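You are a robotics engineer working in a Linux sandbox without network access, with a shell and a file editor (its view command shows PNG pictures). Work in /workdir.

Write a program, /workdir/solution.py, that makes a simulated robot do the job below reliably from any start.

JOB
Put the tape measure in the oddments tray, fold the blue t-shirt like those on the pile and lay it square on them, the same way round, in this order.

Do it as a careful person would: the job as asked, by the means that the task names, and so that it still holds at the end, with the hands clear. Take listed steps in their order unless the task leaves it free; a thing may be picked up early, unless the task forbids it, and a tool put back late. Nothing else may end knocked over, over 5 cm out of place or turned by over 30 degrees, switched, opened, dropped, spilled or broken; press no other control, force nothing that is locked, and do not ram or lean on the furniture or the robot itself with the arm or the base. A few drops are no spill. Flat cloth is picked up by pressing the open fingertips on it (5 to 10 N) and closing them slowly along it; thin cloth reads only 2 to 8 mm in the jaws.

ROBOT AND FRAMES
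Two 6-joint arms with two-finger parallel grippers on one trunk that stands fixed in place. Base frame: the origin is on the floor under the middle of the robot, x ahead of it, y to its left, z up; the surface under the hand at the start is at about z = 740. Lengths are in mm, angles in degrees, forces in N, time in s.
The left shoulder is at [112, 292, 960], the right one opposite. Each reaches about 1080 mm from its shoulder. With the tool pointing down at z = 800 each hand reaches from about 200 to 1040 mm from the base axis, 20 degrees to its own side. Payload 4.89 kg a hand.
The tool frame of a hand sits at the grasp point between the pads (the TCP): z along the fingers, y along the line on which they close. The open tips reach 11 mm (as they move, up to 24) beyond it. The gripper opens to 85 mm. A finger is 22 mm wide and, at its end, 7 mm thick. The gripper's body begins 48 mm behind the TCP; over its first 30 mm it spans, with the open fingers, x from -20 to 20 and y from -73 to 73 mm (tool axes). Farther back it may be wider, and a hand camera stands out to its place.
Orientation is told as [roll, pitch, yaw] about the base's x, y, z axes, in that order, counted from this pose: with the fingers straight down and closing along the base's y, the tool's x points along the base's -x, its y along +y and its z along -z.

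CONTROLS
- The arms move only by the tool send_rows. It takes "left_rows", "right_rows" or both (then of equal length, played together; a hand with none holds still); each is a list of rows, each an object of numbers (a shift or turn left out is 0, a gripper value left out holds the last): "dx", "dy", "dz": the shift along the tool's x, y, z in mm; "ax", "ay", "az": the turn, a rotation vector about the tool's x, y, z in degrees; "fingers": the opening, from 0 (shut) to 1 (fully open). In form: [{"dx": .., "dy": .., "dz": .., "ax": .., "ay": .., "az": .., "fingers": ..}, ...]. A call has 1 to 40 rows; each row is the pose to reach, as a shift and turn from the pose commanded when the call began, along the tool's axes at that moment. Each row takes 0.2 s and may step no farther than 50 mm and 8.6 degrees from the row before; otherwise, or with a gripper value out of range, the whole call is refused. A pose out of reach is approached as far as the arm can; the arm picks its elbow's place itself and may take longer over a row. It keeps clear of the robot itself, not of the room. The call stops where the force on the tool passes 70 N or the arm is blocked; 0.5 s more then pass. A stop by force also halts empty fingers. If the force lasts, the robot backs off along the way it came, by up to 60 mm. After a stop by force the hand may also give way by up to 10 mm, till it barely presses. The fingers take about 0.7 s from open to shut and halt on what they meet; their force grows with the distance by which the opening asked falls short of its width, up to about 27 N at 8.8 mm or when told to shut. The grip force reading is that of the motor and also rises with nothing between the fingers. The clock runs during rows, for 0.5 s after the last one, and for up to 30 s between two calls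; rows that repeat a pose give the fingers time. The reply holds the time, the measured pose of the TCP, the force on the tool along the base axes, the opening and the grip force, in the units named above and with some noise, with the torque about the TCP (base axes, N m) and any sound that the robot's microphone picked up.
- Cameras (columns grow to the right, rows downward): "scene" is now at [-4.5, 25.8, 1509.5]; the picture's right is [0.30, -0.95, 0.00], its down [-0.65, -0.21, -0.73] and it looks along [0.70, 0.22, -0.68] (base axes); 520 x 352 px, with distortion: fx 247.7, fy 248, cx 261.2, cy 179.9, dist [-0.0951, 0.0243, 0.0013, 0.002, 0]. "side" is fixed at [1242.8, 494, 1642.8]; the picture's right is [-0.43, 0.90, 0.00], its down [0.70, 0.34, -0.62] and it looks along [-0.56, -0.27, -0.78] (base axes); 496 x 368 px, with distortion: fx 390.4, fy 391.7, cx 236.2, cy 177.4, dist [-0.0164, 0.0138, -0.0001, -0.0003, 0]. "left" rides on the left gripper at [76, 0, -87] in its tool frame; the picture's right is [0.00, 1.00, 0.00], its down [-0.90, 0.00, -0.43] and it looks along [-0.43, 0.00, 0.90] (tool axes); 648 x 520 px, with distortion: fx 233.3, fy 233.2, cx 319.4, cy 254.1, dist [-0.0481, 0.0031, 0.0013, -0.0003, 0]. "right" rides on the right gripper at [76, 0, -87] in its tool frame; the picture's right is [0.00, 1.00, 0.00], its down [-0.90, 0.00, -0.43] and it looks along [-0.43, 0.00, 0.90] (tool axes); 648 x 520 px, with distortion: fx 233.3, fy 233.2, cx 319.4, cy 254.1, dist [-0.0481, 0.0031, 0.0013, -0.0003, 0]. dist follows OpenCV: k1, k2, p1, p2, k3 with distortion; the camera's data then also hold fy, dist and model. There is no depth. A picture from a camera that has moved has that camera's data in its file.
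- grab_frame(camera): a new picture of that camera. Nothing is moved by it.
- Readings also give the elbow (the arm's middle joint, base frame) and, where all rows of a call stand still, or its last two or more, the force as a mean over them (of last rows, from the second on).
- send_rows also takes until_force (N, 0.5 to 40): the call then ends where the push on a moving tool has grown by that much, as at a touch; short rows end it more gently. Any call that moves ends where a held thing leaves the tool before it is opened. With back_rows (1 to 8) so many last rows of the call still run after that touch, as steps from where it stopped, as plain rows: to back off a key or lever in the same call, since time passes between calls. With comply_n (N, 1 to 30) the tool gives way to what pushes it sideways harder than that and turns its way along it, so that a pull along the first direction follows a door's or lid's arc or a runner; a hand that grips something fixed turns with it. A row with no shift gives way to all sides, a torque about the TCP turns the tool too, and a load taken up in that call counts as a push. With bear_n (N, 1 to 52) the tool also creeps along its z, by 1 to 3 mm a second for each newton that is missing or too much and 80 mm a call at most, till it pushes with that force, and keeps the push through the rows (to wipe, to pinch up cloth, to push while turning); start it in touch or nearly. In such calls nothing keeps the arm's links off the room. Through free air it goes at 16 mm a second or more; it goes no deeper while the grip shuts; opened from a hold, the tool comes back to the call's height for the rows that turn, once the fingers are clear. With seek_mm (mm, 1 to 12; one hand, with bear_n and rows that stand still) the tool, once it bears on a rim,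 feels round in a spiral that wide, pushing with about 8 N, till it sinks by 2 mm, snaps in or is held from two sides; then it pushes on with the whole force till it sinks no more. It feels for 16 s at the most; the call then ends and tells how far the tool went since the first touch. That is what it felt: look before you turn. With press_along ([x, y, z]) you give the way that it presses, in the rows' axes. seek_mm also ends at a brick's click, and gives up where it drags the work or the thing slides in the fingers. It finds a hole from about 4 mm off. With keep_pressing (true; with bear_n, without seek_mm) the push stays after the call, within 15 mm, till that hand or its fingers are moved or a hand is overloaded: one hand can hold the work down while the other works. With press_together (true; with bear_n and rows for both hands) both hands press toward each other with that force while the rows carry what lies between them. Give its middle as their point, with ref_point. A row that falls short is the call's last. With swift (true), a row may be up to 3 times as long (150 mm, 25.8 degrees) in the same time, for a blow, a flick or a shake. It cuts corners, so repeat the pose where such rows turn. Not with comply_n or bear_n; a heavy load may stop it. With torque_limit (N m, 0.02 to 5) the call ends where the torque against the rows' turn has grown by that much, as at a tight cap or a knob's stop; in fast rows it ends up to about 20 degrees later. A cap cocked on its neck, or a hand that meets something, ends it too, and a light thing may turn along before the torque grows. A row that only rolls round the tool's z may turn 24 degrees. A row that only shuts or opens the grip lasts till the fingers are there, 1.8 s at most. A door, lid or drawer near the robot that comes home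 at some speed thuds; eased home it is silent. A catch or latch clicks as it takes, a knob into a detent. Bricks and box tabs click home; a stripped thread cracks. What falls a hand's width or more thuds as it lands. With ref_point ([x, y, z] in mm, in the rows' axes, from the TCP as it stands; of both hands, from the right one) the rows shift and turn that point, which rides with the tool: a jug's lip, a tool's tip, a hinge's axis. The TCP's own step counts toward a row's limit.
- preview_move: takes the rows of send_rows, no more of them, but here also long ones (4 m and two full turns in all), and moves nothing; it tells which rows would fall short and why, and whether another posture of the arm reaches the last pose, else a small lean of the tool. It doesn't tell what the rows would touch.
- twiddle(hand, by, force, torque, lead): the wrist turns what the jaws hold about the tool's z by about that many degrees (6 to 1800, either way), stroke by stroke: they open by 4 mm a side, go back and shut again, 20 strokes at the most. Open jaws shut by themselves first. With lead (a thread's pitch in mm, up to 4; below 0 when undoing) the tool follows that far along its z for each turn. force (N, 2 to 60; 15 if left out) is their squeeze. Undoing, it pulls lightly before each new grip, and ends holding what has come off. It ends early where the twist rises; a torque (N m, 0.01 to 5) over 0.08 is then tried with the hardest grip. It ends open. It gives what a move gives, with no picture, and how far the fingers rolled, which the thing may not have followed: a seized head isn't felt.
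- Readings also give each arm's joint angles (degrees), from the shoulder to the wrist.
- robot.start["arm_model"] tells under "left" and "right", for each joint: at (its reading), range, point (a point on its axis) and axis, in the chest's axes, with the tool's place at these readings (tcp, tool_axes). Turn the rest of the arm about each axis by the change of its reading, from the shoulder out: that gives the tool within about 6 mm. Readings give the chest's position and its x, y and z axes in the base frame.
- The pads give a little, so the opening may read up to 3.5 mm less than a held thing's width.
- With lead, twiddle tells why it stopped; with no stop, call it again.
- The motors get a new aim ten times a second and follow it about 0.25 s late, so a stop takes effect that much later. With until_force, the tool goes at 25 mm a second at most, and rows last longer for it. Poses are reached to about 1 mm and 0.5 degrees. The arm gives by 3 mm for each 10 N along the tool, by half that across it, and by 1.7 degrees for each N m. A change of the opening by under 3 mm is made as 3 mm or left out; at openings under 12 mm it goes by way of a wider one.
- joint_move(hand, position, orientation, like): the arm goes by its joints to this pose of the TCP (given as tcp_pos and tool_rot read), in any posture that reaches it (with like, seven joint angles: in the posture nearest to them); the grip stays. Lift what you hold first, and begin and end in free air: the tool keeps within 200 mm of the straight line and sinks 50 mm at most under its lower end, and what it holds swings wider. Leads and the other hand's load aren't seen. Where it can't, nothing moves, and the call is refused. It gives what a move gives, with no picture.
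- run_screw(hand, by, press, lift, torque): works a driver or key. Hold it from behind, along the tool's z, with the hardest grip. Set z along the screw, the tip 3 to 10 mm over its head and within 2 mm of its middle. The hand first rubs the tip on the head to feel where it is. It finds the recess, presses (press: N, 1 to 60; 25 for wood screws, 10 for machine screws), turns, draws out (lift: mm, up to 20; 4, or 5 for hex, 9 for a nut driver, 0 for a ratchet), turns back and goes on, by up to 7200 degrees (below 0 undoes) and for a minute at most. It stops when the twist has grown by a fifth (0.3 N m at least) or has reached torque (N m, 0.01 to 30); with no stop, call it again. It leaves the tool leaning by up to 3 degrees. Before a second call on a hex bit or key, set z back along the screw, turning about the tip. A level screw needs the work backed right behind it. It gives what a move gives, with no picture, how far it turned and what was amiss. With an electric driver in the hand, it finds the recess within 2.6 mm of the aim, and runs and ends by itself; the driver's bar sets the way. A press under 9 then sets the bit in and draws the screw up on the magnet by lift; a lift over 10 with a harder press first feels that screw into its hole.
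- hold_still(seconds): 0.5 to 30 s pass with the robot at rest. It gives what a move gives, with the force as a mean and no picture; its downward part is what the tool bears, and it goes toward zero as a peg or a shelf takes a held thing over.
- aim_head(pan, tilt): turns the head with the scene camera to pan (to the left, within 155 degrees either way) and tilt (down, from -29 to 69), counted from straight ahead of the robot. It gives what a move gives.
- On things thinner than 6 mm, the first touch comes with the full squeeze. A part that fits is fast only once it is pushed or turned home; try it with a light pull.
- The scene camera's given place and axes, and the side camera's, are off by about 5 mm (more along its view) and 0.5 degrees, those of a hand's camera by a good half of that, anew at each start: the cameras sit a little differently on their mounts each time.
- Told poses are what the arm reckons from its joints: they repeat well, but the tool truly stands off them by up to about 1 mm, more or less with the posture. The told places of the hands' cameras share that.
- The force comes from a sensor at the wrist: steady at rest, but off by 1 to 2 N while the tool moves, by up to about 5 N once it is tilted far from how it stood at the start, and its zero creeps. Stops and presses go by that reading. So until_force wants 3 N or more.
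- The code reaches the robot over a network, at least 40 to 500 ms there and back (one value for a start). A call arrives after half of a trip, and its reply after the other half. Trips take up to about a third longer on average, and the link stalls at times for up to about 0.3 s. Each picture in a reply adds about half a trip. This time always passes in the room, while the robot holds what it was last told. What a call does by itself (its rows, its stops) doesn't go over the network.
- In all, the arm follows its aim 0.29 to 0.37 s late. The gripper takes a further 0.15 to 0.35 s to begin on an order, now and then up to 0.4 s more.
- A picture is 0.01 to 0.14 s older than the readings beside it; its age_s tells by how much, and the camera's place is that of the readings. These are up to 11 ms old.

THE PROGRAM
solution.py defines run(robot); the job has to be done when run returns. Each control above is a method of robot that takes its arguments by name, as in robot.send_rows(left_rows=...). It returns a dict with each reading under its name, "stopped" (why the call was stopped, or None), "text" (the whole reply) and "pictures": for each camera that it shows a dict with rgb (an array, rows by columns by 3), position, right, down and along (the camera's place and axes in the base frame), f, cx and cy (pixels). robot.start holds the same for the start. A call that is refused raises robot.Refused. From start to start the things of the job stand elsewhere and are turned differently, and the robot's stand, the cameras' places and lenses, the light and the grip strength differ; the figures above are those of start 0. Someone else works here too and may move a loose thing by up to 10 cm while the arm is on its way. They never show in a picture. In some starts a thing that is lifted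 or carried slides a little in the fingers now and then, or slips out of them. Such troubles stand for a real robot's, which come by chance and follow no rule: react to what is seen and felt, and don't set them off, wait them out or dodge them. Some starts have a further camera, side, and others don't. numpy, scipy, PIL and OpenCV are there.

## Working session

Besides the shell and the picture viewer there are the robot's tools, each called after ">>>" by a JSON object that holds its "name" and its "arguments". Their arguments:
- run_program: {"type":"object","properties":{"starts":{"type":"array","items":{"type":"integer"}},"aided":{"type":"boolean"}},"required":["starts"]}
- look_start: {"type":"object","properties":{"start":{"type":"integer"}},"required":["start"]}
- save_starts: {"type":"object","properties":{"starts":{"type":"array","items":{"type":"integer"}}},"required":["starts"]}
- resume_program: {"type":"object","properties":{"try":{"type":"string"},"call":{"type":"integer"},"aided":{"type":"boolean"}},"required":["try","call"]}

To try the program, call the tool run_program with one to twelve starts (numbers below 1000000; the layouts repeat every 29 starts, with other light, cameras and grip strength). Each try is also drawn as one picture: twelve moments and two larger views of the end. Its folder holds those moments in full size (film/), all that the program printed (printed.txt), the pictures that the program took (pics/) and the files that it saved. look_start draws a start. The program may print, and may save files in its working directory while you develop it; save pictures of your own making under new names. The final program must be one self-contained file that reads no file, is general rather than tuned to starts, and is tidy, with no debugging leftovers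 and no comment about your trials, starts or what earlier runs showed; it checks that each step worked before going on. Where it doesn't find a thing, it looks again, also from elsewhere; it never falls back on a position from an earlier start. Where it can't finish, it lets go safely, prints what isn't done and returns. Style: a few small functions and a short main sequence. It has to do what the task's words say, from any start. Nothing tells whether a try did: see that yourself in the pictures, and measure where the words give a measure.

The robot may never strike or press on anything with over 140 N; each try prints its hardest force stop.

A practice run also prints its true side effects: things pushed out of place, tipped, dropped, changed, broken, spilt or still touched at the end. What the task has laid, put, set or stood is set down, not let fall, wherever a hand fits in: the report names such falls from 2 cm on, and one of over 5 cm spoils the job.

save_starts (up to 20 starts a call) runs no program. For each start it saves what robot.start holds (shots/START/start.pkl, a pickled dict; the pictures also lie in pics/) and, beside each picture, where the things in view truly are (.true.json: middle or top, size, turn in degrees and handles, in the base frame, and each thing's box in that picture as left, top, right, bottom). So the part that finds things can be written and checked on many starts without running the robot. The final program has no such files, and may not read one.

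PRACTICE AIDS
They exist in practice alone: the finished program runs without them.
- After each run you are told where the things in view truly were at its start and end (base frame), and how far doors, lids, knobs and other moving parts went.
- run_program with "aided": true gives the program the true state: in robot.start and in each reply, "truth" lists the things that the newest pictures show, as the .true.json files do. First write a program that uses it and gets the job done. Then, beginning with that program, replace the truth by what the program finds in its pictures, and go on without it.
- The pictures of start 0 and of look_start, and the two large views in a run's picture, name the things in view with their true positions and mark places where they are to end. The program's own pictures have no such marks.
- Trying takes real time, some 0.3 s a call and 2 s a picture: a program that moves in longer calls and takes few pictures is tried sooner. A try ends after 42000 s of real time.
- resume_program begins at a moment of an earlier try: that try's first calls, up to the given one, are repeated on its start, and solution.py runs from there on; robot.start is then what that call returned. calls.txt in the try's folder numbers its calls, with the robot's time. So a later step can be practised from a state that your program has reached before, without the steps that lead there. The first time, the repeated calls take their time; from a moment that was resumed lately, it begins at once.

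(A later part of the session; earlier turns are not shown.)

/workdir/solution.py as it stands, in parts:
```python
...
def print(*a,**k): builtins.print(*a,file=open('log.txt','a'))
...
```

View /workdir/v/t.png

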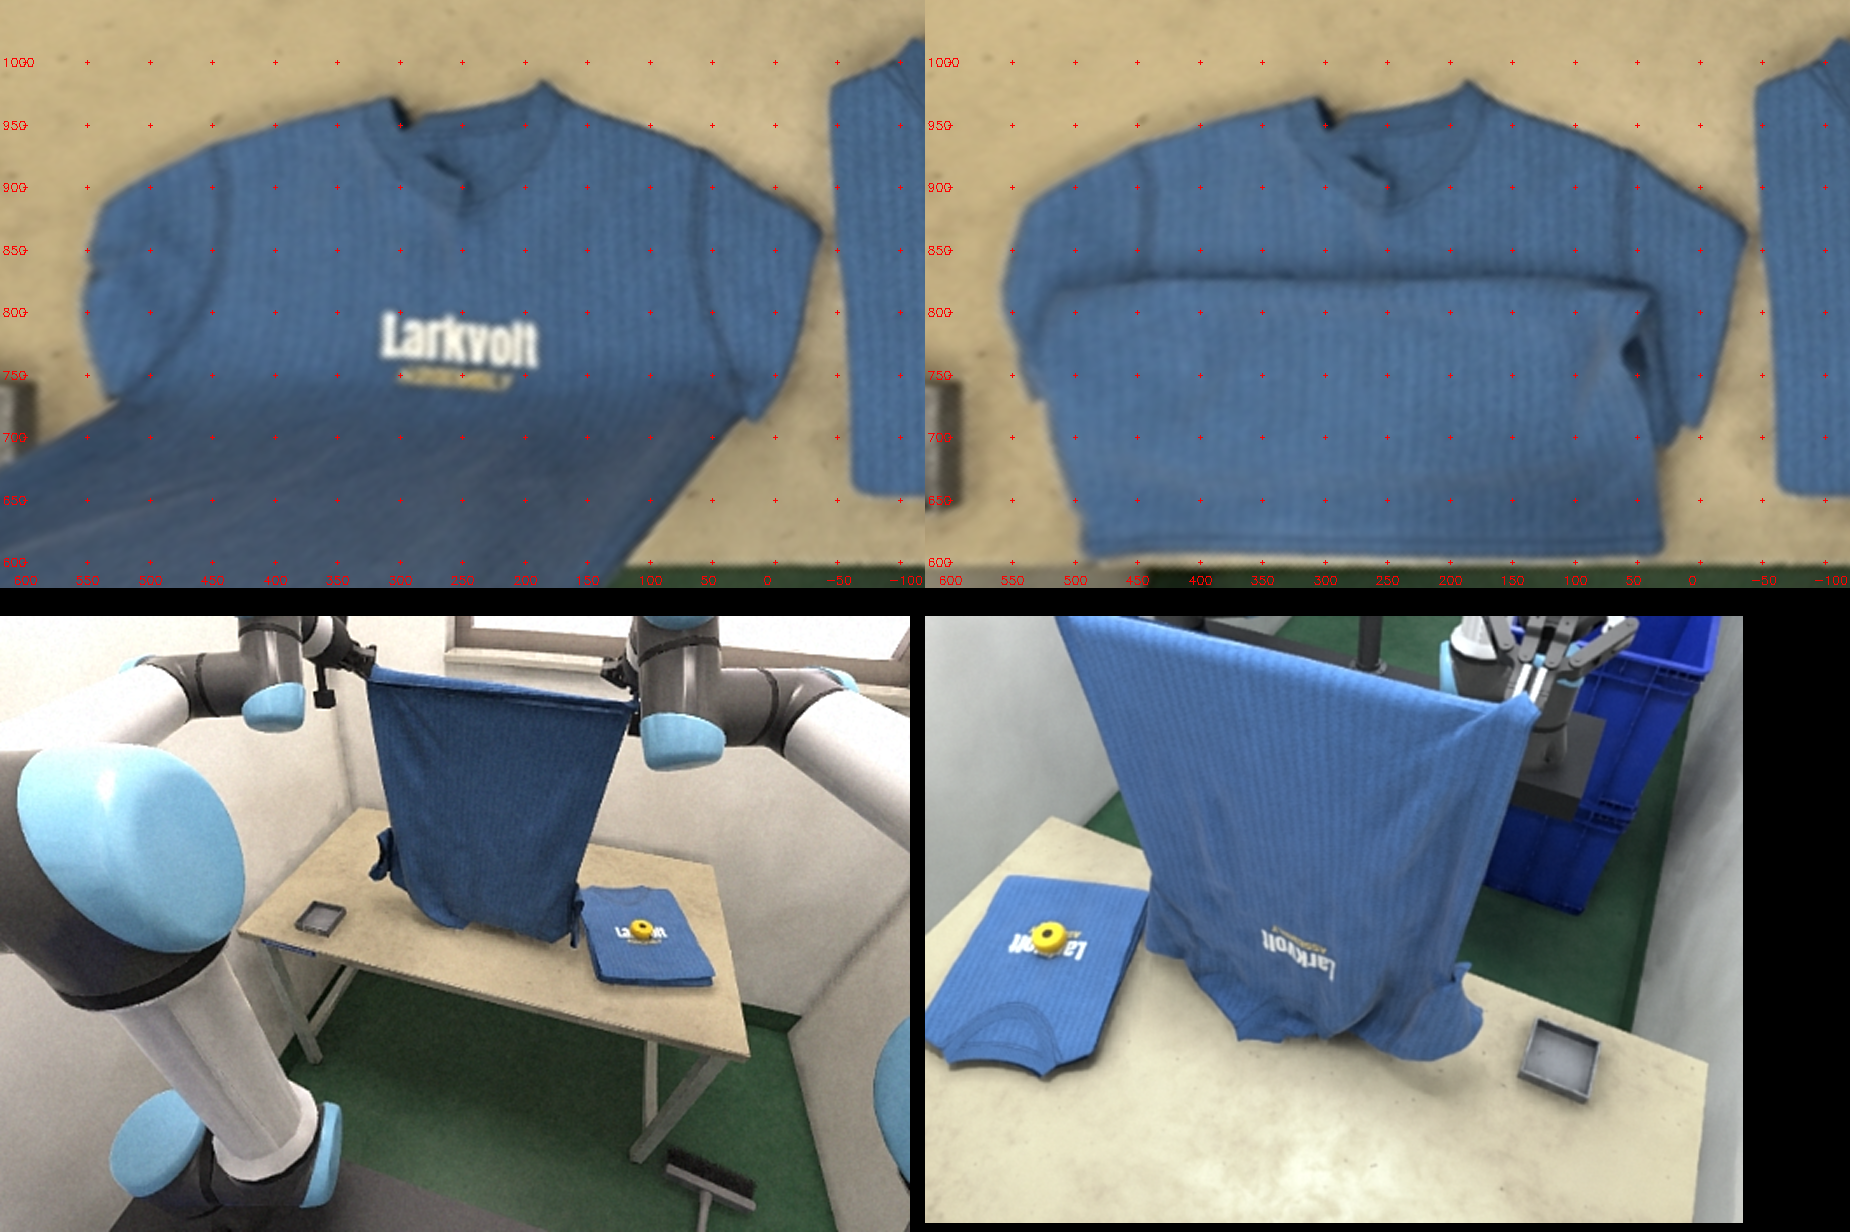

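```bash
mkdir -p /workdir/m && cd /workdir/m && cat > cl.py <<'E'
"""small cloth model of my own, fitted to what the pictures show (mm, s; unit vertex mass)"""
import os; os.environ['OPENBLAS_NUM_THREADS']='1'
import numpy as np, cv2, copy, pickle
from scipy.linalg.lapack import dptsv
from scipy.spatial import cKDTree
import scipy.sparse as sp
V=np.array
HALF=[(0,0),(256,0),(240,395),(283,372),(335,510),(195,590),(65,640),(35,626),(0,622)]
OUT=V(HALF+[(-a,b) for a,b in HALF[-2:0:-1]],np.float32)
def dot(a,b): return np.einsum('ij,ij->i',a,b)
def cross(a,b): return np.stack([a[:,1]*b[:,2]-a[:,2]*b[:,1],a[:,2]*b[:,0]-a[:,0]*b[:,2],a[:,0]*b[:,1]-a[:,1]*b[:,0]],1)
def snap(p):
    a=OUT.astype(float); b=np.roll(a,-1,0); t=np.clip(dot(p-a,b-a)/dot(b-a,b-a),0,1); q=a+t[:,None]*(b-a)
    return q[np.linalg.norm(q-p,axis=1).argmin()]
class Cloth:
    def __init__(s,h=25.,c=17.,shear=2e4,stretch=4e6,mu=.7,muc=.6,drag=2.6e-3,thick=3.):
        s.mu,s.muc,s.drag,s.thick,s.h=mu,muc,drag,thick,h; s.dt=1e-3
        nj=int(340/h)+1; cells=[(i,j) for i in range(int(650/h)+1) for j in range(-nj,nj) if cv2.pointPolygonTest(OUT,((j+.5)*h,(i+.5)*h),False)>0]
        cnt={}
        for i,j in cells:
            for k in((i,j),(i+1,j),(i,j+1),(i+1,j+1)): cnt[k]=cnt.get(k,0)+1
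        keys=sorted(cnt); ix={k:n for n,k in enumerate(keys)}; s.ij=V(keys)
        uv=V([(j*h,i*h) for i,j in keys],float)
        for n,k in enumerate(keys):
            if cnt[k]<4: uv[n]+=.75*(snap(uv[n])-uv[n])
        s.uv=uv; N=s.N=len(uv); tris=[]; dg=[]; E=[set(),set()]
        for i,j in cells:
            a,b,cc,d=ix[i,j],ix[i,j+1],ix[i+1,j+1],ix[i+1,j]
            tris+=[(a,b,cc),(a,cc,d)] if (i+j)%2 else [(a,b,d),(b,cc,d)]; dg+=[(a,cc),(b,d)]
            E[0]|={(i,j,a,b),(i+1,j,d,cc)}; E[1]|={(j,i,a,d),(j+1,i,b,cc)}
        s.T=V(tris); s.dg=V(dg); s.dl=np.linalg.norm(uv[s.dg[:,0]]-uv[s.dg[:,1]],axis=1); s.shear=shear
        s.G=[]
        for e in E:
            e=V(sorted(e)); a,b=e[:,2].copy(),e[:,3].copy(); s.G.append((a,b,np.linalg.norm(uv[a]-uv[b],axis=1),(b[:-1]==a[1:])*1.))
        s.alpha=1/stretch/s.dt**2
        inc=lambda e: sp.csr_matrix((np.r_[-np.ones(len(e)),np.ones(len(e))],(np.r_[np.arange(len(e)),np.arange(len(e))],np.r_[e[:,0],e[:,1]])),shape=(len(e),N))
        s.Dg=inc(s.dg); s.DgT=s.Dg.T.tocsr()
        rows=[]
        for (i,j),n in ix.items():
            for a,b in(((i-1,j),(i+1,j)),((i,j-1),(i,j+1))):
                if a in ix and b in ix:
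                    la,lb=np.linalg.norm(uv[ix[a]]-uv[n]),np.linalg.norm(uv[ix[b]]-uv[n]); la,lb=max(la,h*.5),max(lb,h*.5)
                    rows.append({ix[a]:2*lb/(la+lb),n:-2,ix[b]:2*la/(la+lb)})
        for i,j in cells: rows.append({ix[i,j]:1,ix[i+1,j+1]:1,ix[i,j+1]:-1,ix[i+1,j]:-1})
        B=sp.lil_matrix((len(rows),N))
        for r,d in enumerate(rows):
            for k,v in d.items(): B[r,k]=v
        B=B.tocsr(); s.K=(B.T@B*(9810*c**3/h**4)).tocsr()
        s.VT=sp.csr_matrix((np.ones(s.T.size),(s.T.ravel(),np.repeat(np.arange(len(s.T)),3))),shape=(N,len(s.T)))
        s.cuv=uv[s.T].mean(1); s.pins={}; s.hand={}; s.t=0; s.k=0; s.pile=None; s.edge=600; s.keys=np.zeros(0,int); s.sg=np.zeros(0); s.film=[]; s.T0=s.T.T.copy()
        s.place()
    def place(s,origin=(300,250),deg=0,face=1,z=2):
        u=V([np.cos(np.radians(deg)),np.sin(np.radians(deg)),0]); l=V([-u[1],u[0],0])
        s.x=V([*origin,z])+s.uv[:,1:]*u-face*s.uv[:,:1]*l; s.v=np.zeros_like(s.x); s.keys=np.zeros(0,int); s.sg=np.zeros(0)
    def near(s,a,b): return int(np.linalg.norm(s.uv-(a,b),axis=1).argmin())
    def at(s,a,b): n=s.near(a,b); return s.x[n].copy()
    def hold(s,h,ids,p=None):
        ids=np.atleast_1d(ids); p=s.x[ids].mean(0) if p is None else V(p,float); s.hand[h]=p; s.pins[h]=(ids,s.x[ids]-p)
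    def pinch(s,h,p,r=19,layers=9):
        d=np.linalg.norm(s.x[:,:2]-V(p)[:2],axis=1); ids=[]
        for n in np.argsort(d):
            if d[n]>r and ids: break
            if all(np.linalg.norm(s.uv[n]-s.uv[m])>1.6*s.h for m in ids): ids.append(n)
        ids=sorted(ids,key=lambda n:-s.x[n,2])[:layers]; s.hold(h,ids,[p[0],p[1],s.x[ids,2].min()]); return s.uv[ids].round()
    def drop(s,*hs):
        for h in hs or list(s.pins): s.pins.pop(h,None)
    def pairs(s):
        x=s.x; a,b,c=(x[i] for i in s.T0); cen=(a+b+c)/3
        m=cKDTree(x).sparse_distance_matrix(cKDTree(cen),s.h*.8+12,output_type='ndarray'); i,t=m['i'],m['j']
        d=s.uv[i]-s.cuv[t]; k=dot(d,d)>(1.7*s.h)**2; i,t=i[k],t[k]
        n=cross(b-a,c-a); A=np.sqrt(dot(n,n))+1e-9; n/=A[:,None]; s.nv=s.VT@n; s.nv/=np.sqrt(dot(s.nv,s.nv))[:,None]+1e-9
        g1=cross(c-a,n)/A[:,None]; g2=cross(n,b-a)/A[:,None]
        r=x[i]-a[t]; d=dot(r,n[t]); w1=dot(r,g1[t]); w2=dot(r,g2[t]); w=np.stack([1-w1-w2,w1,w2],1)
        k=(w.min(1)>-.12)&(abs(d)<s.thick+9); i,t,d,w=i[k],t[k],d[k],w[k]
        key=i*4096+t; sg=np.where(d<0,-1.,1.)
        if len(s.keys) and len(key):
            j=np.searchsorted(s.keys,key).clip(0,len(s.keys)-1); old=(s.keys[j]==key)&(abs(d)<4); sg[old]=s.sg[j[old]]
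        o=np.argsort(key); s.keys,s.sg=key[o],sg[o]
        k=d*sg<s.thick+4; i,t,w,sg=i[k],t[k],w[k].clip(0,1),sg[k]; M=len(i)
        if not M: s.C=None; return
        s.C=sp.csr_matrix((np.c_[np.ones(M),-w].ravel(),np.c_[i,s.T[t]].ravel(),np.arange(0,4*M+1,4)),shape=(M,s.N)); s.CT=s.C.T; s.cn=n[t]*sg[:,None]; s.cw=.3/(1+dot(w,w))
    def ground(s,p):
        d=p[:,2]-1.5; n=np.zeros_like(p); n[:,2]=1
        e=s.edge-1.5-p[:,0]
        if e.max()>-8:
            a,b=np.maximum(e+8,0),np.maximum(d+8,0); k=a>0; L=np.hypot(a[k],b[k]); d[k]=L-8; n[k,0]=-a[k]/L; n[k,2]=b[k]/L
        if s.pile is not None:
            c,deg=s.pile; u=V([np.cos(np.radians(deg)),np.sin(np.radians(deg)),0]); l=V([-u[1],u[0],0]); r=p-V([*c,0]); a,b=r@u,r@l
            q=np.maximum(np.stack([abs(a)-172+14,abs(b)-138+14,r[:,2]-39+14],1),0); L=np.sqrt(dot(q,q))+1e-9; k=L-15.5<d
            d[k]=L[k]-15.5; q=q[k]/L[k,None]; n[k]=(q[:,0]*np.sign(a[k]))[:,None]*u+(q[:,1]*np.sign(b[k]))[:,None]*l+q[:,2:]*V([0,0,1.])
        return d,n
    def step(s):
        dt=s.dt; x,v=s.x,s.v
        if s.k%6==0: s.pairs()
        s.k+=1; s.t+=dt
        d=s.Dg@x; L=np.sqrt(dot(d,d)); f=-(s.K@(x+.004*v))-s.DgT@(d*(s.shear*(L-s.dl)/L*(1+(abs(L/s.dl-1)/.2)**2).clip(0,6))[:,None]); f[:,2]-=9810
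        vn=dot(v,s.nv); f-=s.nv*(vn*(s.drag*abs(vn)+1.))[:,None]+.3*v
        p=x+dt*(v+dt*f); w=np.ones(s.N)
        for h,(ids,off) in s.pins.items(): p[ids]=s.hand[h]+off; w[ids]=0
        if s.k%2==1: s.gd=s.ground(x)+(x.copy(),)
        for a,b,L0,link in s.G:
            d=p[b]-p[a]; L=np.sqrt(dot(d,d)); d/=L[:,None]
            lam=dptsv(w[a]+w[b]+s.alpha,-link*w[a[1:]]*dot(d[:-1],d[1:]),L-L0)[2]; d*=lam[:,None]
            p[a]+=w[a,None]*d; p[b]-=w[b,None]*d
        if s.C is not None:
            pen=np.clip(s.thick-dot(s.C@p,s.cn),0,.4); r=s.C@(p-x); r-=s.cn*dot(r,s.cn)[:,None]
            j=s.cn*pen[:,None]-r*np.minimum(1,s.muc*pen/(np.sqrt(dot(r,r))+1e-9))[:,None]
            p+=w[:,None]*(s.CT@(j*s.cw[:,None]))
        d,n,x0=s.gd; pen=np.maximum(-(d+dot(p-x0,n)),0)*w; r=p-x; r-=n*dot(r,n)[:,None]
        p+=n*np.minimum(pen,1)[:,None]-r*np.minimum(1,s.mu*pen/(np.sqrt(dot(r,r))+1e-9))[:,None]
        s.v=(p-x)/dt; s.x=p
    def wait(s,t):
        for _ in range(int(t/s.dt)): s.step()
    def rows(s,rows,after=.7,snaps=()):
        """hand -> points, one every 0.2 s; followed with the arm's lag"""
        P={h:V([s.hand[h]]+list(r),float) for h,r in rows.items()}; n=len(next(iter(P.values())))-1; T=np.arange(int((n*.2+after)/s.dt))*s.dt
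        ker=np.arange(700)*s.dt; ker=ker*np.exp(-ker/.06); ker/=ker.sum()
        Q={h:np.stack([np.convolve(np.interp(T,np.arange(n+1)*.2,p[:,i]-p[0,i]),ker)[:len(T)]+p[0,i] for i in range(3)],1) for h,p in P.items()}
        marks={int(f*n*200) for f in snaps}
        for k in range(len(T)):
            for h in Q: s.hand[h]=Q[h][k]
            s.step()
            if k in marks: s.snap()
    def go(s,speed=40,after=.7,snaps=(),**ways):
        tips={h:V([s.hand[h]]+list(w),float) for h,w in ways.items()}
        knots=np.r_[0,np.cumsum(np.max([np.linalg.norm(np.diff(t,axis=0),axis=1) for t in tips.values()],0)/speed+1e-6)]
        n=int(np.ceil(knots[-1]+2)); w=np.ones(n)
        if n>=4: w[[0,-1]]=1/3; w[[1,-2]]=2/3
        q=np.cumsum(w)/w.sum()*knots[-1]
        s.rows({h:np.stack([np.interp(q,knots,t[:,i]) for i in range(3)],1) for h,t in tips.items()},after,snaps)
    def both(s,W,**k): s.go(left=[w[0] for w in W],right=[w[1] for w in W],**k)
    def snap(s,tag='',views='o'):
        for v in views: s.film.append(s.draw(v,tag))
    def draw(s,view='t',tag='',S=400):
        az,el={'t':(0,90),'o':(205,35),'r':(-20,30),'s':(90,4),'f':(0,4),'u':(0,-90)}[view]; az,el=np.radians([az,el])
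        fw=V([np.cos(az)*np.cos(el),np.sin(az)*np.cos(el),-np.sin(el)]); rt=V([np.sin(az),-np.cos(az),0]); dn=np.cross(fw,rt)
        c=(s.x.max(0)+s.x.min(0))/2; k=S/max(520,1.1*np.ptp(s.x@rt),1.1*np.ptp(s.x@dn)); im=np.full((S,S,3),235,np.uint8)
        pr=lambda P:(np.stack([(P-c)@rt,(P-c)@dn],-1)*k*16+S*8).astype(np.int32)
        for X in range(600,1301,100): cv2.polylines(im,[pr(V([[max(X,s.edge),-500,0],[max(X,s.edge),900,0]]))],0,(190,190,170),1,16,4)
        for Y in range(-500,901,100): cv2.polylines(im,[pr(V([[s.edge,Y,0],[1300,Y,0]]))],0,(190,190,170),1,16,4)
        box=None
        if s.pile is not None:
            pc,deg=s.pile; u=V([np.cos(np.radians(deg)),np.sin(np.radians(deg)),0]); l=V([-u[1],u[0],0]); box=pr(V([V([*pc,39])+a*186*u+b*143*l for a,b in((1,1),(1,-1),(-1,-1),(-1,1))])); cv2.fillConvexPoly(im,box,(200,220,200),16,4)
        X=s.x[s.T]; n=cross(X[:,1]-X[:,0],X[:,2]-X[:,0]); n/=np.linalg.norm(n,axis=1)[:,None]+1e-9; P=pr(X); light=-fw+.6*rt-.6*dn; light/=np.linalg.norm(light)
        a,b=s.cuv.T; neck=np.hypot(a,(b-640)*.9)<75; prt=(abs(a)<70)&(abs(b-430)<25); slv=(abs(a)>np.interp(b,[395,590],[240,195]))&(b>360)
        zb=np.full((S,S),1e9); D=(X-c)@fw; Pf=P/16.
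        for t in range(len(X)):
            q=Pf[t]; x0,y0=np.maximum(q.min(0).astype(int),0); x1,y1=np.minimum(q.max(0).astype(int)+2,S); den=(q[1,0]-q[0,0])*(q[2,1]-q[0,1])-(q[2,0]-q[0,0])*(q[1,1]-q[0,1])
            if abs(den)<1e-3 or x1<=x0 or y1<=y0: continue
            gx,gy=np.arange(x0,x1)[None]-q[0,0],np.arange(y0,y1)[:,None]-q[0,1]
            w1=(gx*(q[2,1]-q[0,1])-gy*(q[2,0]-q[0,0]))/den; w2=(gy*(q[1,0]-q[0,0])-gx*(q[1,1]-q[0,1]))/den; z=D[t,0]+w1*(D[t,1]-D[t,0])+w2*(D[t,2]-D[t,0])
            m=(w1>=0)&(w2>=0)&(w1+w2<=1)&(z<zb[y0:y1,x0:x1]); zb[y0:y1,x0:x1][m]=z[m]
            col=((255,255,255) if prt[t] else (30,60,120) if neck[t] else (60,170,210) if slv[t] else (70,125,225)) if n[t]@fw<0 else ((150,70,30) if neck[t] else (240,190,90) if slv[t] else (235,140,80))
            im[y0:y1,x0:x1][m]=V(col)*(.35+.65*abs(n[t]@light))
        zz=np.minimum(zb,2000); im[(abs(zz-np.roll(zz,1,0))>3/k+2)|(abs(zz-np.roll(zz,1,1))>3/k+2)]//=2
        if box is not None and view in 'tu': cv2.polylines(im,[box],1,(255,0,0),1,16,4)
        for h in s.pins: cv2.circle(im,tuple(map(int,pr(s.hand[h])//16)),4,(255,0,0) if h=='left' else (0,160,0),-1)
        cv2.putText(im,f'{tag} {s.t:.1f}',(4,14),0,.45,(0,0,0),1); return im
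    def save(s,name): f=s.film; s.film=[]; pickle.dump(s,open(name,'wb')); s.film=f
    def report(s):
        pc,deg=s.pile; u=V([np.cos(np.radians(deg)),np.sin(np.radians(deg)),0]); l=V([-u[1],u[0],0]); r=s.x-V([*pc,39]); a,b=r@u,r@l
        return 'u %.0f %.0f l %.0f %.0f top %.0f neck %s'%(a.min()+186,a.max()-186,b.min()+143,b.max()-143,r[:,2].max(),V([a,b])[:,s.near(0,622)].round())
def load(n): return pickle.load(open(n,'rb'))
def sheet(ims,cols=4,name='/workdir/v/t.png',scale=1):
    ims=ims+[ims[0]*0]*(-len(ims)%cols); out=np.vstack([np.hstack(ims[i:i+cols]) for i in range(0,len(ims),cols)])
    cv2.imwrite(name,cv2.resize(out,None,fx=scale,fy=scale,interpolation=cv2.INTER_AREA)[...,::-1])
def pmap(f,args):
    import multiprocessing as mp
    with mp.Pool(2) as p: return p.map(f,args,1)
E
cat > t1.py <<'E'
from cl import *
import time
def f(kw):
    t0=time.time(); c=Cloth(**kw); c.edge=0; c.place((620,255),0,1); print(c.N)
    c.hold('left',c.near(-225,20)); c.hold('right',c.near(225,20))
    P=lambda x,h:(V([x,480,h]),V([x,30,h]))
    c.both([P(800,350),P(900,670)],speed=60,after=2,snaps=[]); c.snap(str(kw),'o')
    c.both([P(900,640),P(675,415)],speed=40); c.snap('','t')
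    c.both([P(860,220),P(630,14)],speed=42); c.drop(); c.wait(.5); c.snap('','ts'); print(kw,'top',c.x[:,2].max(),c.at(0,622),(time.time()-t0)/c.t)
    return c.film
if __name__=='__main__': sheet(sum(pmap(f,[dict(c=17),dict(c=24),dict(c=20,shear=5e3),dict(c=20,shear=6e4)]),[]))
E
time python3 t1.py
```

```text
574
{'c': 24} top 31.310632218194105 [912.67261409 254.74545788   1.5       ] 1.1599878240223989
574
{'c': 20, 'shear': 5000.0} top 53.92092646015749 [912.87369104 254.68744277   1.5       ] 1.2323370058675749
574
{'c': 17} top 59.173286611769704 [906.32189164 254.83424966   1.5       ] 1.2100218544322878
574
{'c': 20, 'shear': 60000.0} top 41.64706080751193 [903.1496634  254.93253945   1.5       ] 1.1972517612553109
real	0m30.258s
user	0m57.273s
sys	0m0.288s
```

View /workdir/v/t.png

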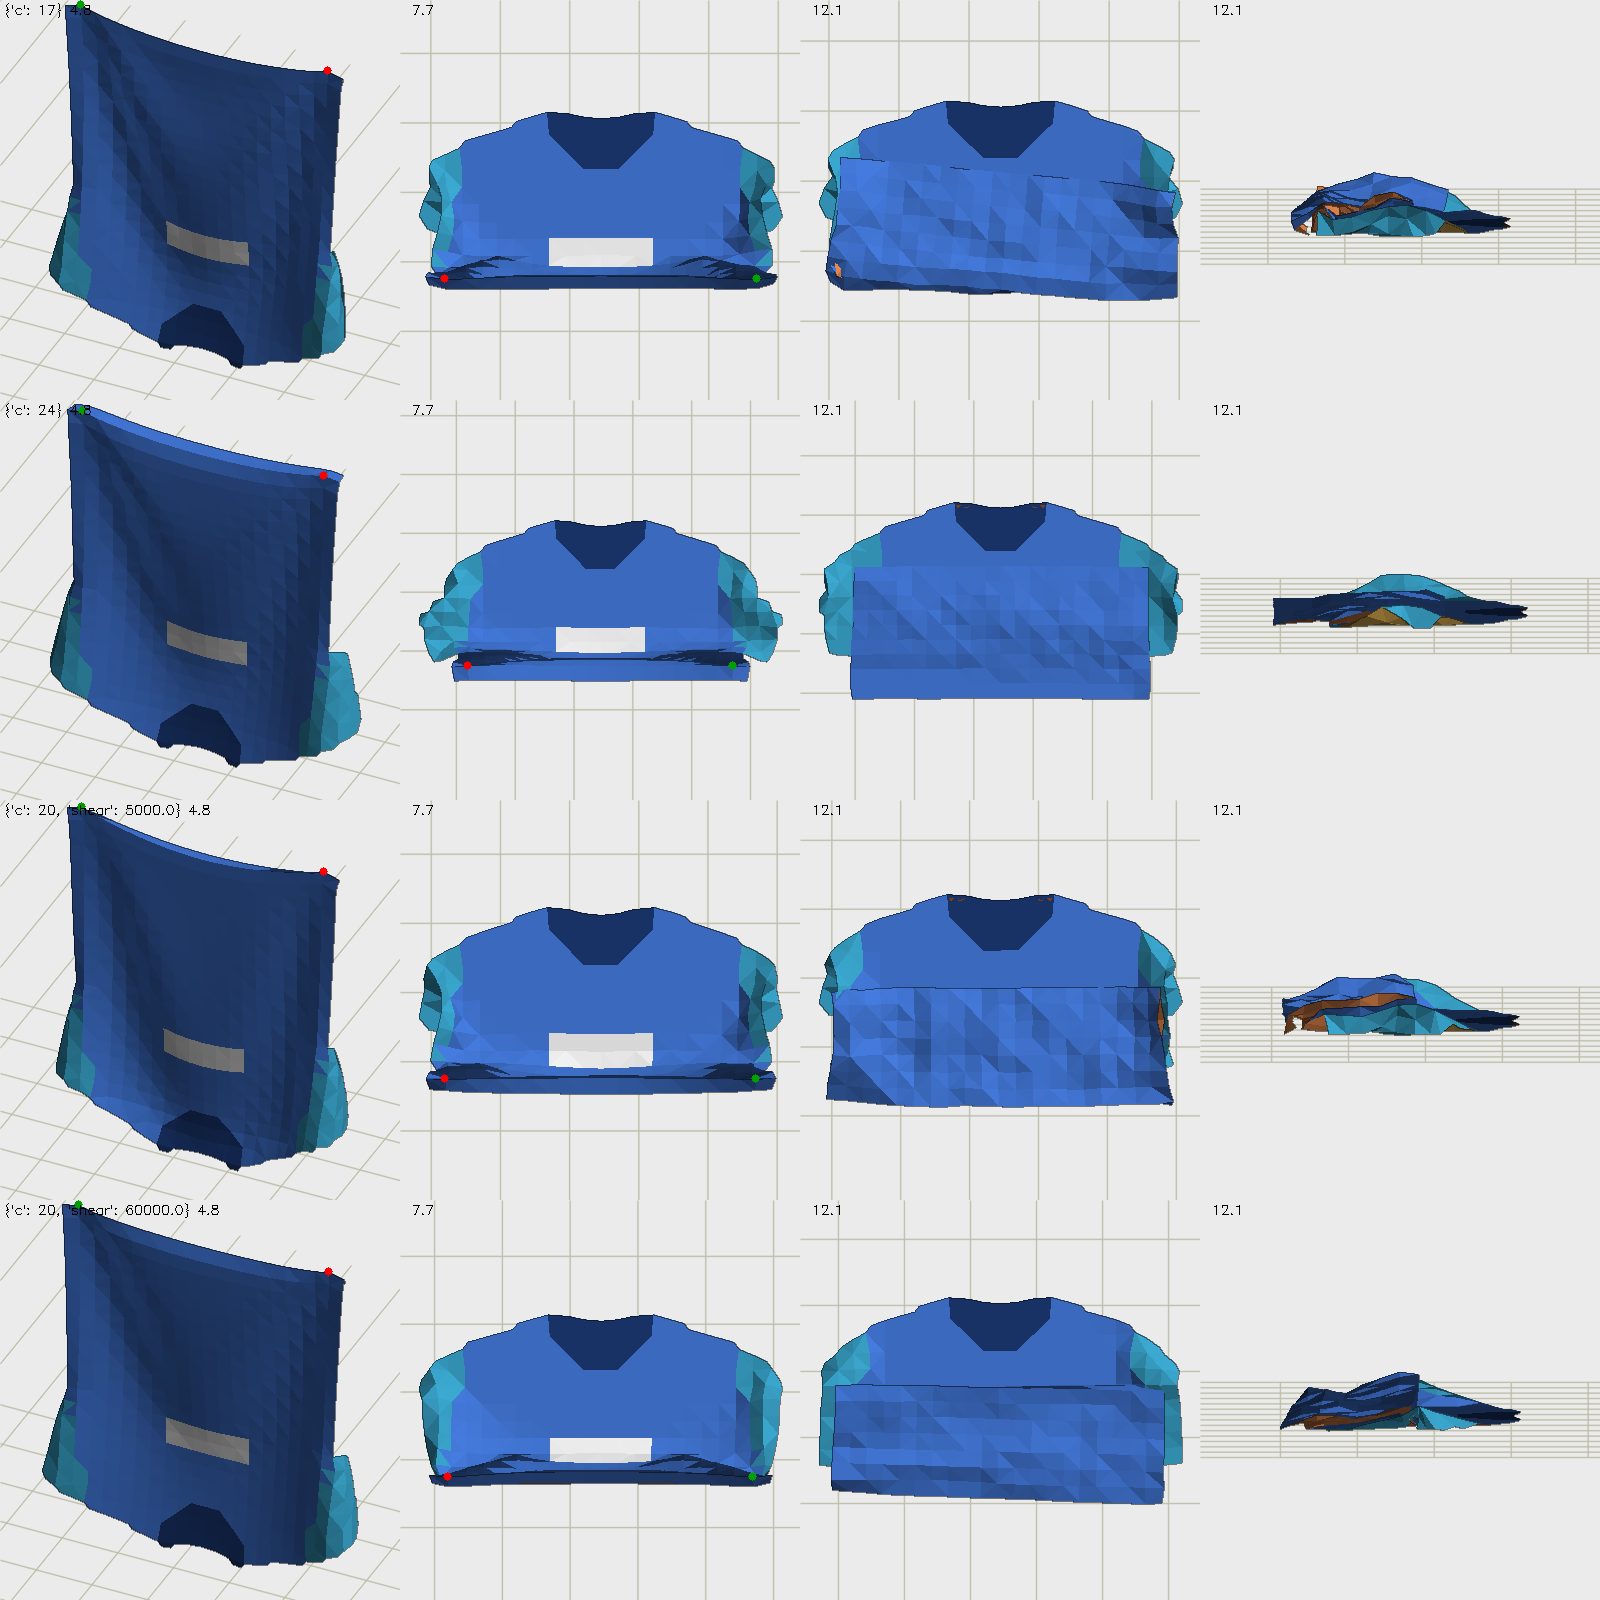

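```bash
cd /workdir/m && python3 - <<'E'
s=open('cl.py').read()
s=s.replace("B=B.tocsr(); s.K=(B.T@B*(9810*c**3/h**4)).tocsr()","s.B=B.tocsr(); s.BT=(s.B.T*(9810*c**3/h**4)).tocsr()")
s=s.replace("f=-(s.K@(x+.004*v))-s.DgT","e=s.B@(x+.008*v); q=dot(e,e)/(2*s.h)**2; f=-(s.BT@(e*(1+q*(.7+3*q*q)).clip(0,5)[:,None]))-s.DgT")
s=s.replace("pen=np.clip(s.thick-dot(s.C@p,s.cn),0,.4); r=s.C@(p-x); r-=s.cn*dot(r,s.cn)[:,None]",
"gap=s.thick-dot(s.C@x,s.cn); r=s.C@(p-x); rn=dot(r,s.cn); pen=np.maximum(np.where(gap>0,.04*np.minimum(gap,3),gap)-rn,0); r-=s.cn*rn[:,None]")
s=s.replace("s.cw=.3/(1+dot(w,w))","load=abs(s.CT)@np.ones(M); s.cw=1/np.maximum(abs(s.C)@load,1.5)")
s=s.replace("c=17.,shear=2e4","c=22.,shear=3e4").replace("thick=3.)","thick=4.)")
open('cl.py','w').write(s)
E
sed -i 's/\[dict(c=17).*\]),\[\])/[dict(c=20),dict(c=25),dict(c=22,shear=8e3),dict(c=22,shear=8e4)]),[]),8,scale=.6/; s/sheet(sum(pmap(f,\(.*\)),\[\]),8,scale=.6)/sheet(sum(pmap(f,\1),[]),8,scale=.6)/' t1.py; tail -1 t1.py; time python3 t1.py
```

```text
if __name__=='__main__': sheet(sum(pmap(f,[dict(c=20),dict(c=25),dict(c=22,shear=8e3),dict(c=22,shear=8e4)]),[]),8,scale=.6)
574
{'c': 25} top 28.616571751262864 [911.36001993 254.74955832   1.5       ] 1.3256877118892323
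574
{'c': 22, 'shear': 8000.0} top 42.953384274074445 [911.99777396 254.75252308   1.5       ] 1.3496220801488854
574
{'c': 20} top 38.58020127504536 [909.5140798  254.74951292   1.5       ] 1.4013845073291575
574
{'c': 22, 'shear': 80000.0} top 34.95072933547638 [903.13499378 254.74627623   1.5       ] 1.3304201039402361
real	0m34.090s
user	1m3.807s
sys	0m0.245s
```

View /workdir/v/t.png

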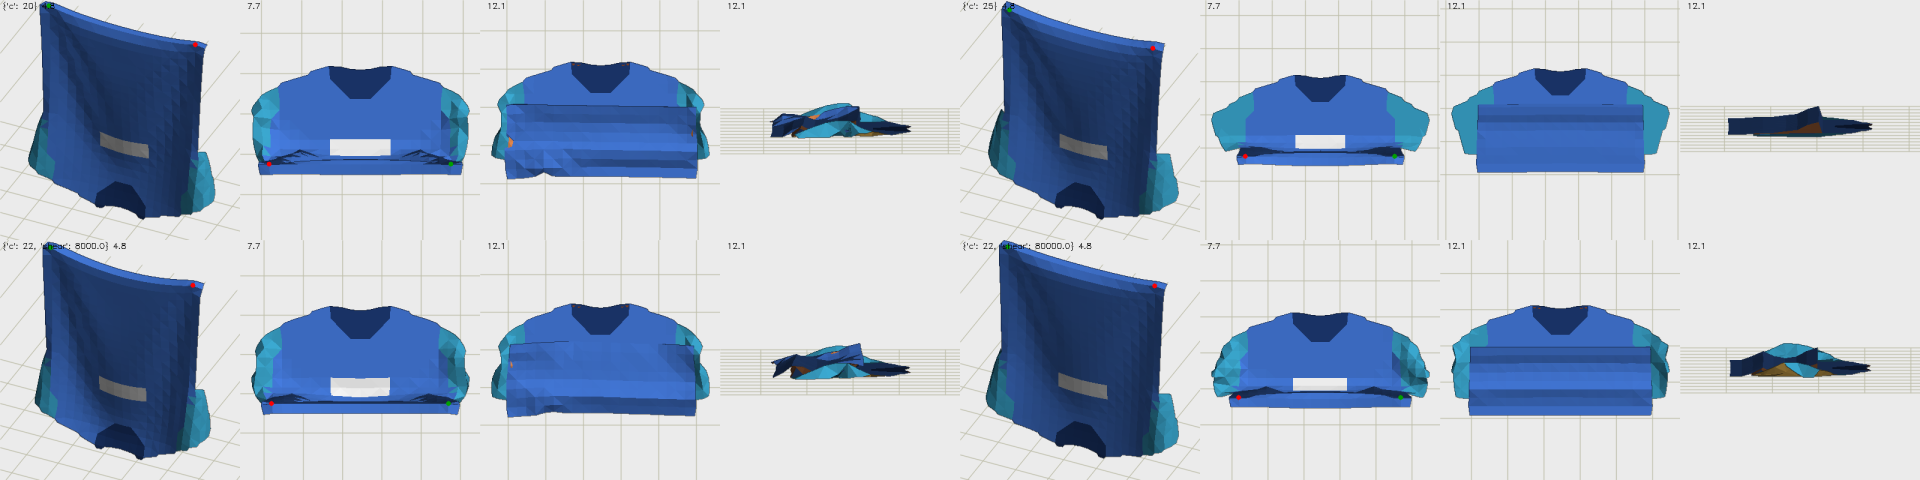

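```bash
cd /workdir/m && cat > ideal.py <<'E'
from cl import *
def bend(a,z,a0,top):
    """fold the part a>a0 over, about a line at the height top/2"""
    r=top/2-z; L=np.pi*top/4; th=np.clip((a-a0)/L,0,1)*np.pi
    return np.where(a<a0,a,np.where(a<a0+L,a0+r*np.sin(th),a0-(a-a0-L))),np.where(a<a0,z,top/2-r*np.cos(th))
def strip(c,w=143):
    """face down, flaps up; returns lateral, length, height"""
    a,b=c.uv.T.copy(); z=np.zeros(c.N)
    k=a>0; a[k],z[k]=bend(a[k],z[k],w-14,24); z[k]-=np.clip(100-a[k],0,60)*.25*(z[k]>20)
    k=~k; q,z[k]=bend(-a[k],z[k],w-14,24); a[k]=-q
    return a,b,z
def put(c,a,b,z,origin,deg,up=1):
    u=V([np.cos(np.radians(deg)),np.sin(np.radians(deg)),0]); l=V([-u[1],u[0],0])
    z=z if up>0 else z.max()-z
    c.x=V([*origin,2.])+b[:,None]*u+up*a[:,None]*l+z[:,None]*V([0,0,1.]); c.v*=0; c.keys=np.zeros(0,int); c.wait(.8)
E
cat > t2.py <<'E'
from ideal import *
def f(A):
    kind,ins,kw=A; c=Cloth(**kw); c.edge=0
    if kind=='T1':
        put(c,*strip(c),(300,250),0,-1); c.snap(str(A),'t')
        print(c.pinch('left',(300+268,250+143-ins)),c.pinch('right',(300+268,250-143+ins)))
        P=lambda x,h:(V([x,250+143-ins,h]),V([x,250-143+ins,h]))
        c.both([P(600,200),P(900,430)],after=1.5); c.snap('','or'); c.pile=((730,250),0)
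        c.both([P(915,39+372),P(830,39+285),P(600,39+55),P(550,39+20)]); c.drop(); c.wait(.6); c.snap('','tu')
    if kind=='T2':
        put(c,*strip(c),(1200,250),180,1); c.snap(str(A),'t')
        print(c.pinch('left',(1200-598,250+143-ins)),c.pinch('right',(1200-598,250-143+ins)))
        P=lambda x,h:(V([x,250+143-ins,h]),V([x,250-143+ins,h]))
        c.both([P(700,250),P(800,680)],after=1.5); c.snap('','or'); c.pile=((730,250),0)
        c.both([P(544+268,39+600),P(544,39+335),P(544+330,39+15)]); c.drop(); c.wait(.6); c.snap('','tu')
    print(A,c.report()); return c.film
if __name__=='__main__': sheet(sum(pmap(f,[(k,i,dict(shear=4e4)) for k in('T1','T2') for i in(20,55,85)]),[]),10,scale=.5)
E
time python3 t2.py
```

```text
[[-100.  275.]
 [-200.  275.]] [[100. 275.]
 [200. 275.]]
('T1', 55, {'shear': 40000.0}) u 1 -14 l -23 27 top 56 neck [161.   0.]
[[-152.  605.]] [[152. 605.]]
('T2', 20, {'shear': 40000.0}) u 36 -34 l -110 79 top 47 neck [100. -10.]
[[-50. 600.]] [[ 50. 600.]]
('T2', 85, {'shear': 40000.0}) u 14 12 l -61 8 top 78 neck [141.  -1.]
[[-125.  275.]] [[125. 275.]]
('T1', 20, {'shear': 40000.0}) u 13 -5 l -34 40 top 53 neck [172.  -7.]
[[ -50.  275.]
 [-225.  275.]] [[ 50. 275.]
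 [225. 275.]]
('T1', 85, {'shear': 40000.0}) u 10 -2 l 2 8 top 70 neck [169. -12.]
[[-196.  592.]
 [-100.  600.]] [[196. 592.]
 [100. 600.]]
('T2', 55, {'shear': 40000.0}) u 31 -3 l -91 -18 top 50 neck [169.   2.]
real	1m2.625s
user	1m58.555s
sys	0m0.284s
```

View /workdir/v/t.png

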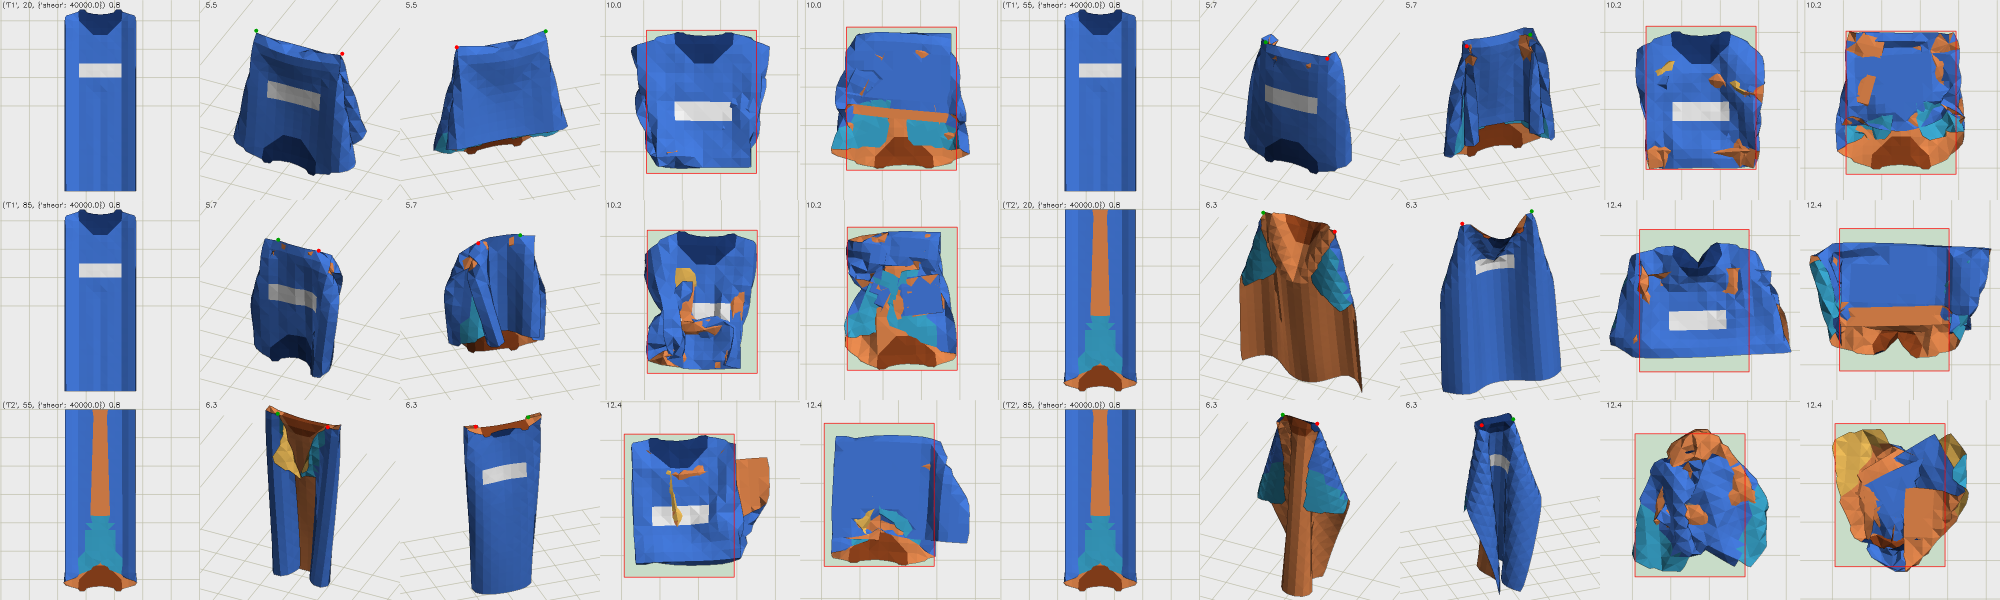

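```bash
cd /workdir/m && cat >> ideal.py <<'E'
def half(c,L=365):
    """face down, hem leaf up; fold end at length 0"""
    a,b=c.uv.T.copy(); q,z=bend(640-b,np.zeros(c.N),L-12,24); z[z>23]-=np.clip(L-40-q[z>23],0,50)*.36
    return a,L-q,z
E
cat > t3.py <<'E'
from ideal import *
def f(A):
    g,L,kw=A; c=Cloth(**kw); c.edge=0
    put(c,*half(c,L),(620,250),0,-1); c.snap(str(A),'t')
    print(c.pinch('left',(620+20,100)),c.pinch('right',(620+g,100)))
    P=lambda y,h:(V([640,y,h]),V([620+g+4,y,h]))
    c.both([P(120,200),P(200,540)],after=1.5); c.snap('','so'); c.pile=((620+186-5,250),0)
    c.both([P(200,39+470),P(393,39+275),P(250-143+10,39+20)]); c.drop(); c.wait(.6); c.snap('','tu')
    print(A,c.report()); return c.film
if __name__=='__main__': sheet(sum(pmap(f,[(g,L,dict(shear=sh,c=cc)) for sh,cc in((4e4,22),(1.5e4,18)) for g,L in((245,360),(315,365))]),[]),5,scale=.8)
E
time python3 t3.py
```

```text
[[150. 300.]
 [150. 250.]] [[152. 605.]]
(315, 365, {'shear': 40000.0, 'c': 22}) u -91 -8 l 6 10 top 55 neck [164.  14.]
[[150. 300.]
 [150. 250.]] [[150. 525.]
 [150.  50.]]
(245, 360, {'shear': 15000.0, 'c': 18}) u -14 -16 l 3 -6 top 50 neck [133.  12.]
[[150. 300.]
 [150. 250.]] [[150. 525.]
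 [150.  50.]]
(245, 360, {'shear': 40000.0, 'c': 22}) u -16 -11 l -28 3 top 72 neck [164.  16.]
[[150. 300.]
 [150. 250.]] [[152. 605.]]
(315, 365, {'shear': 15000.0, 'c': 18}) u -31 -11 l 16 -15 top 62 neck [159.  27.]
real	0m40.760s
user	1m17.493s
sys	0m0.395s
```

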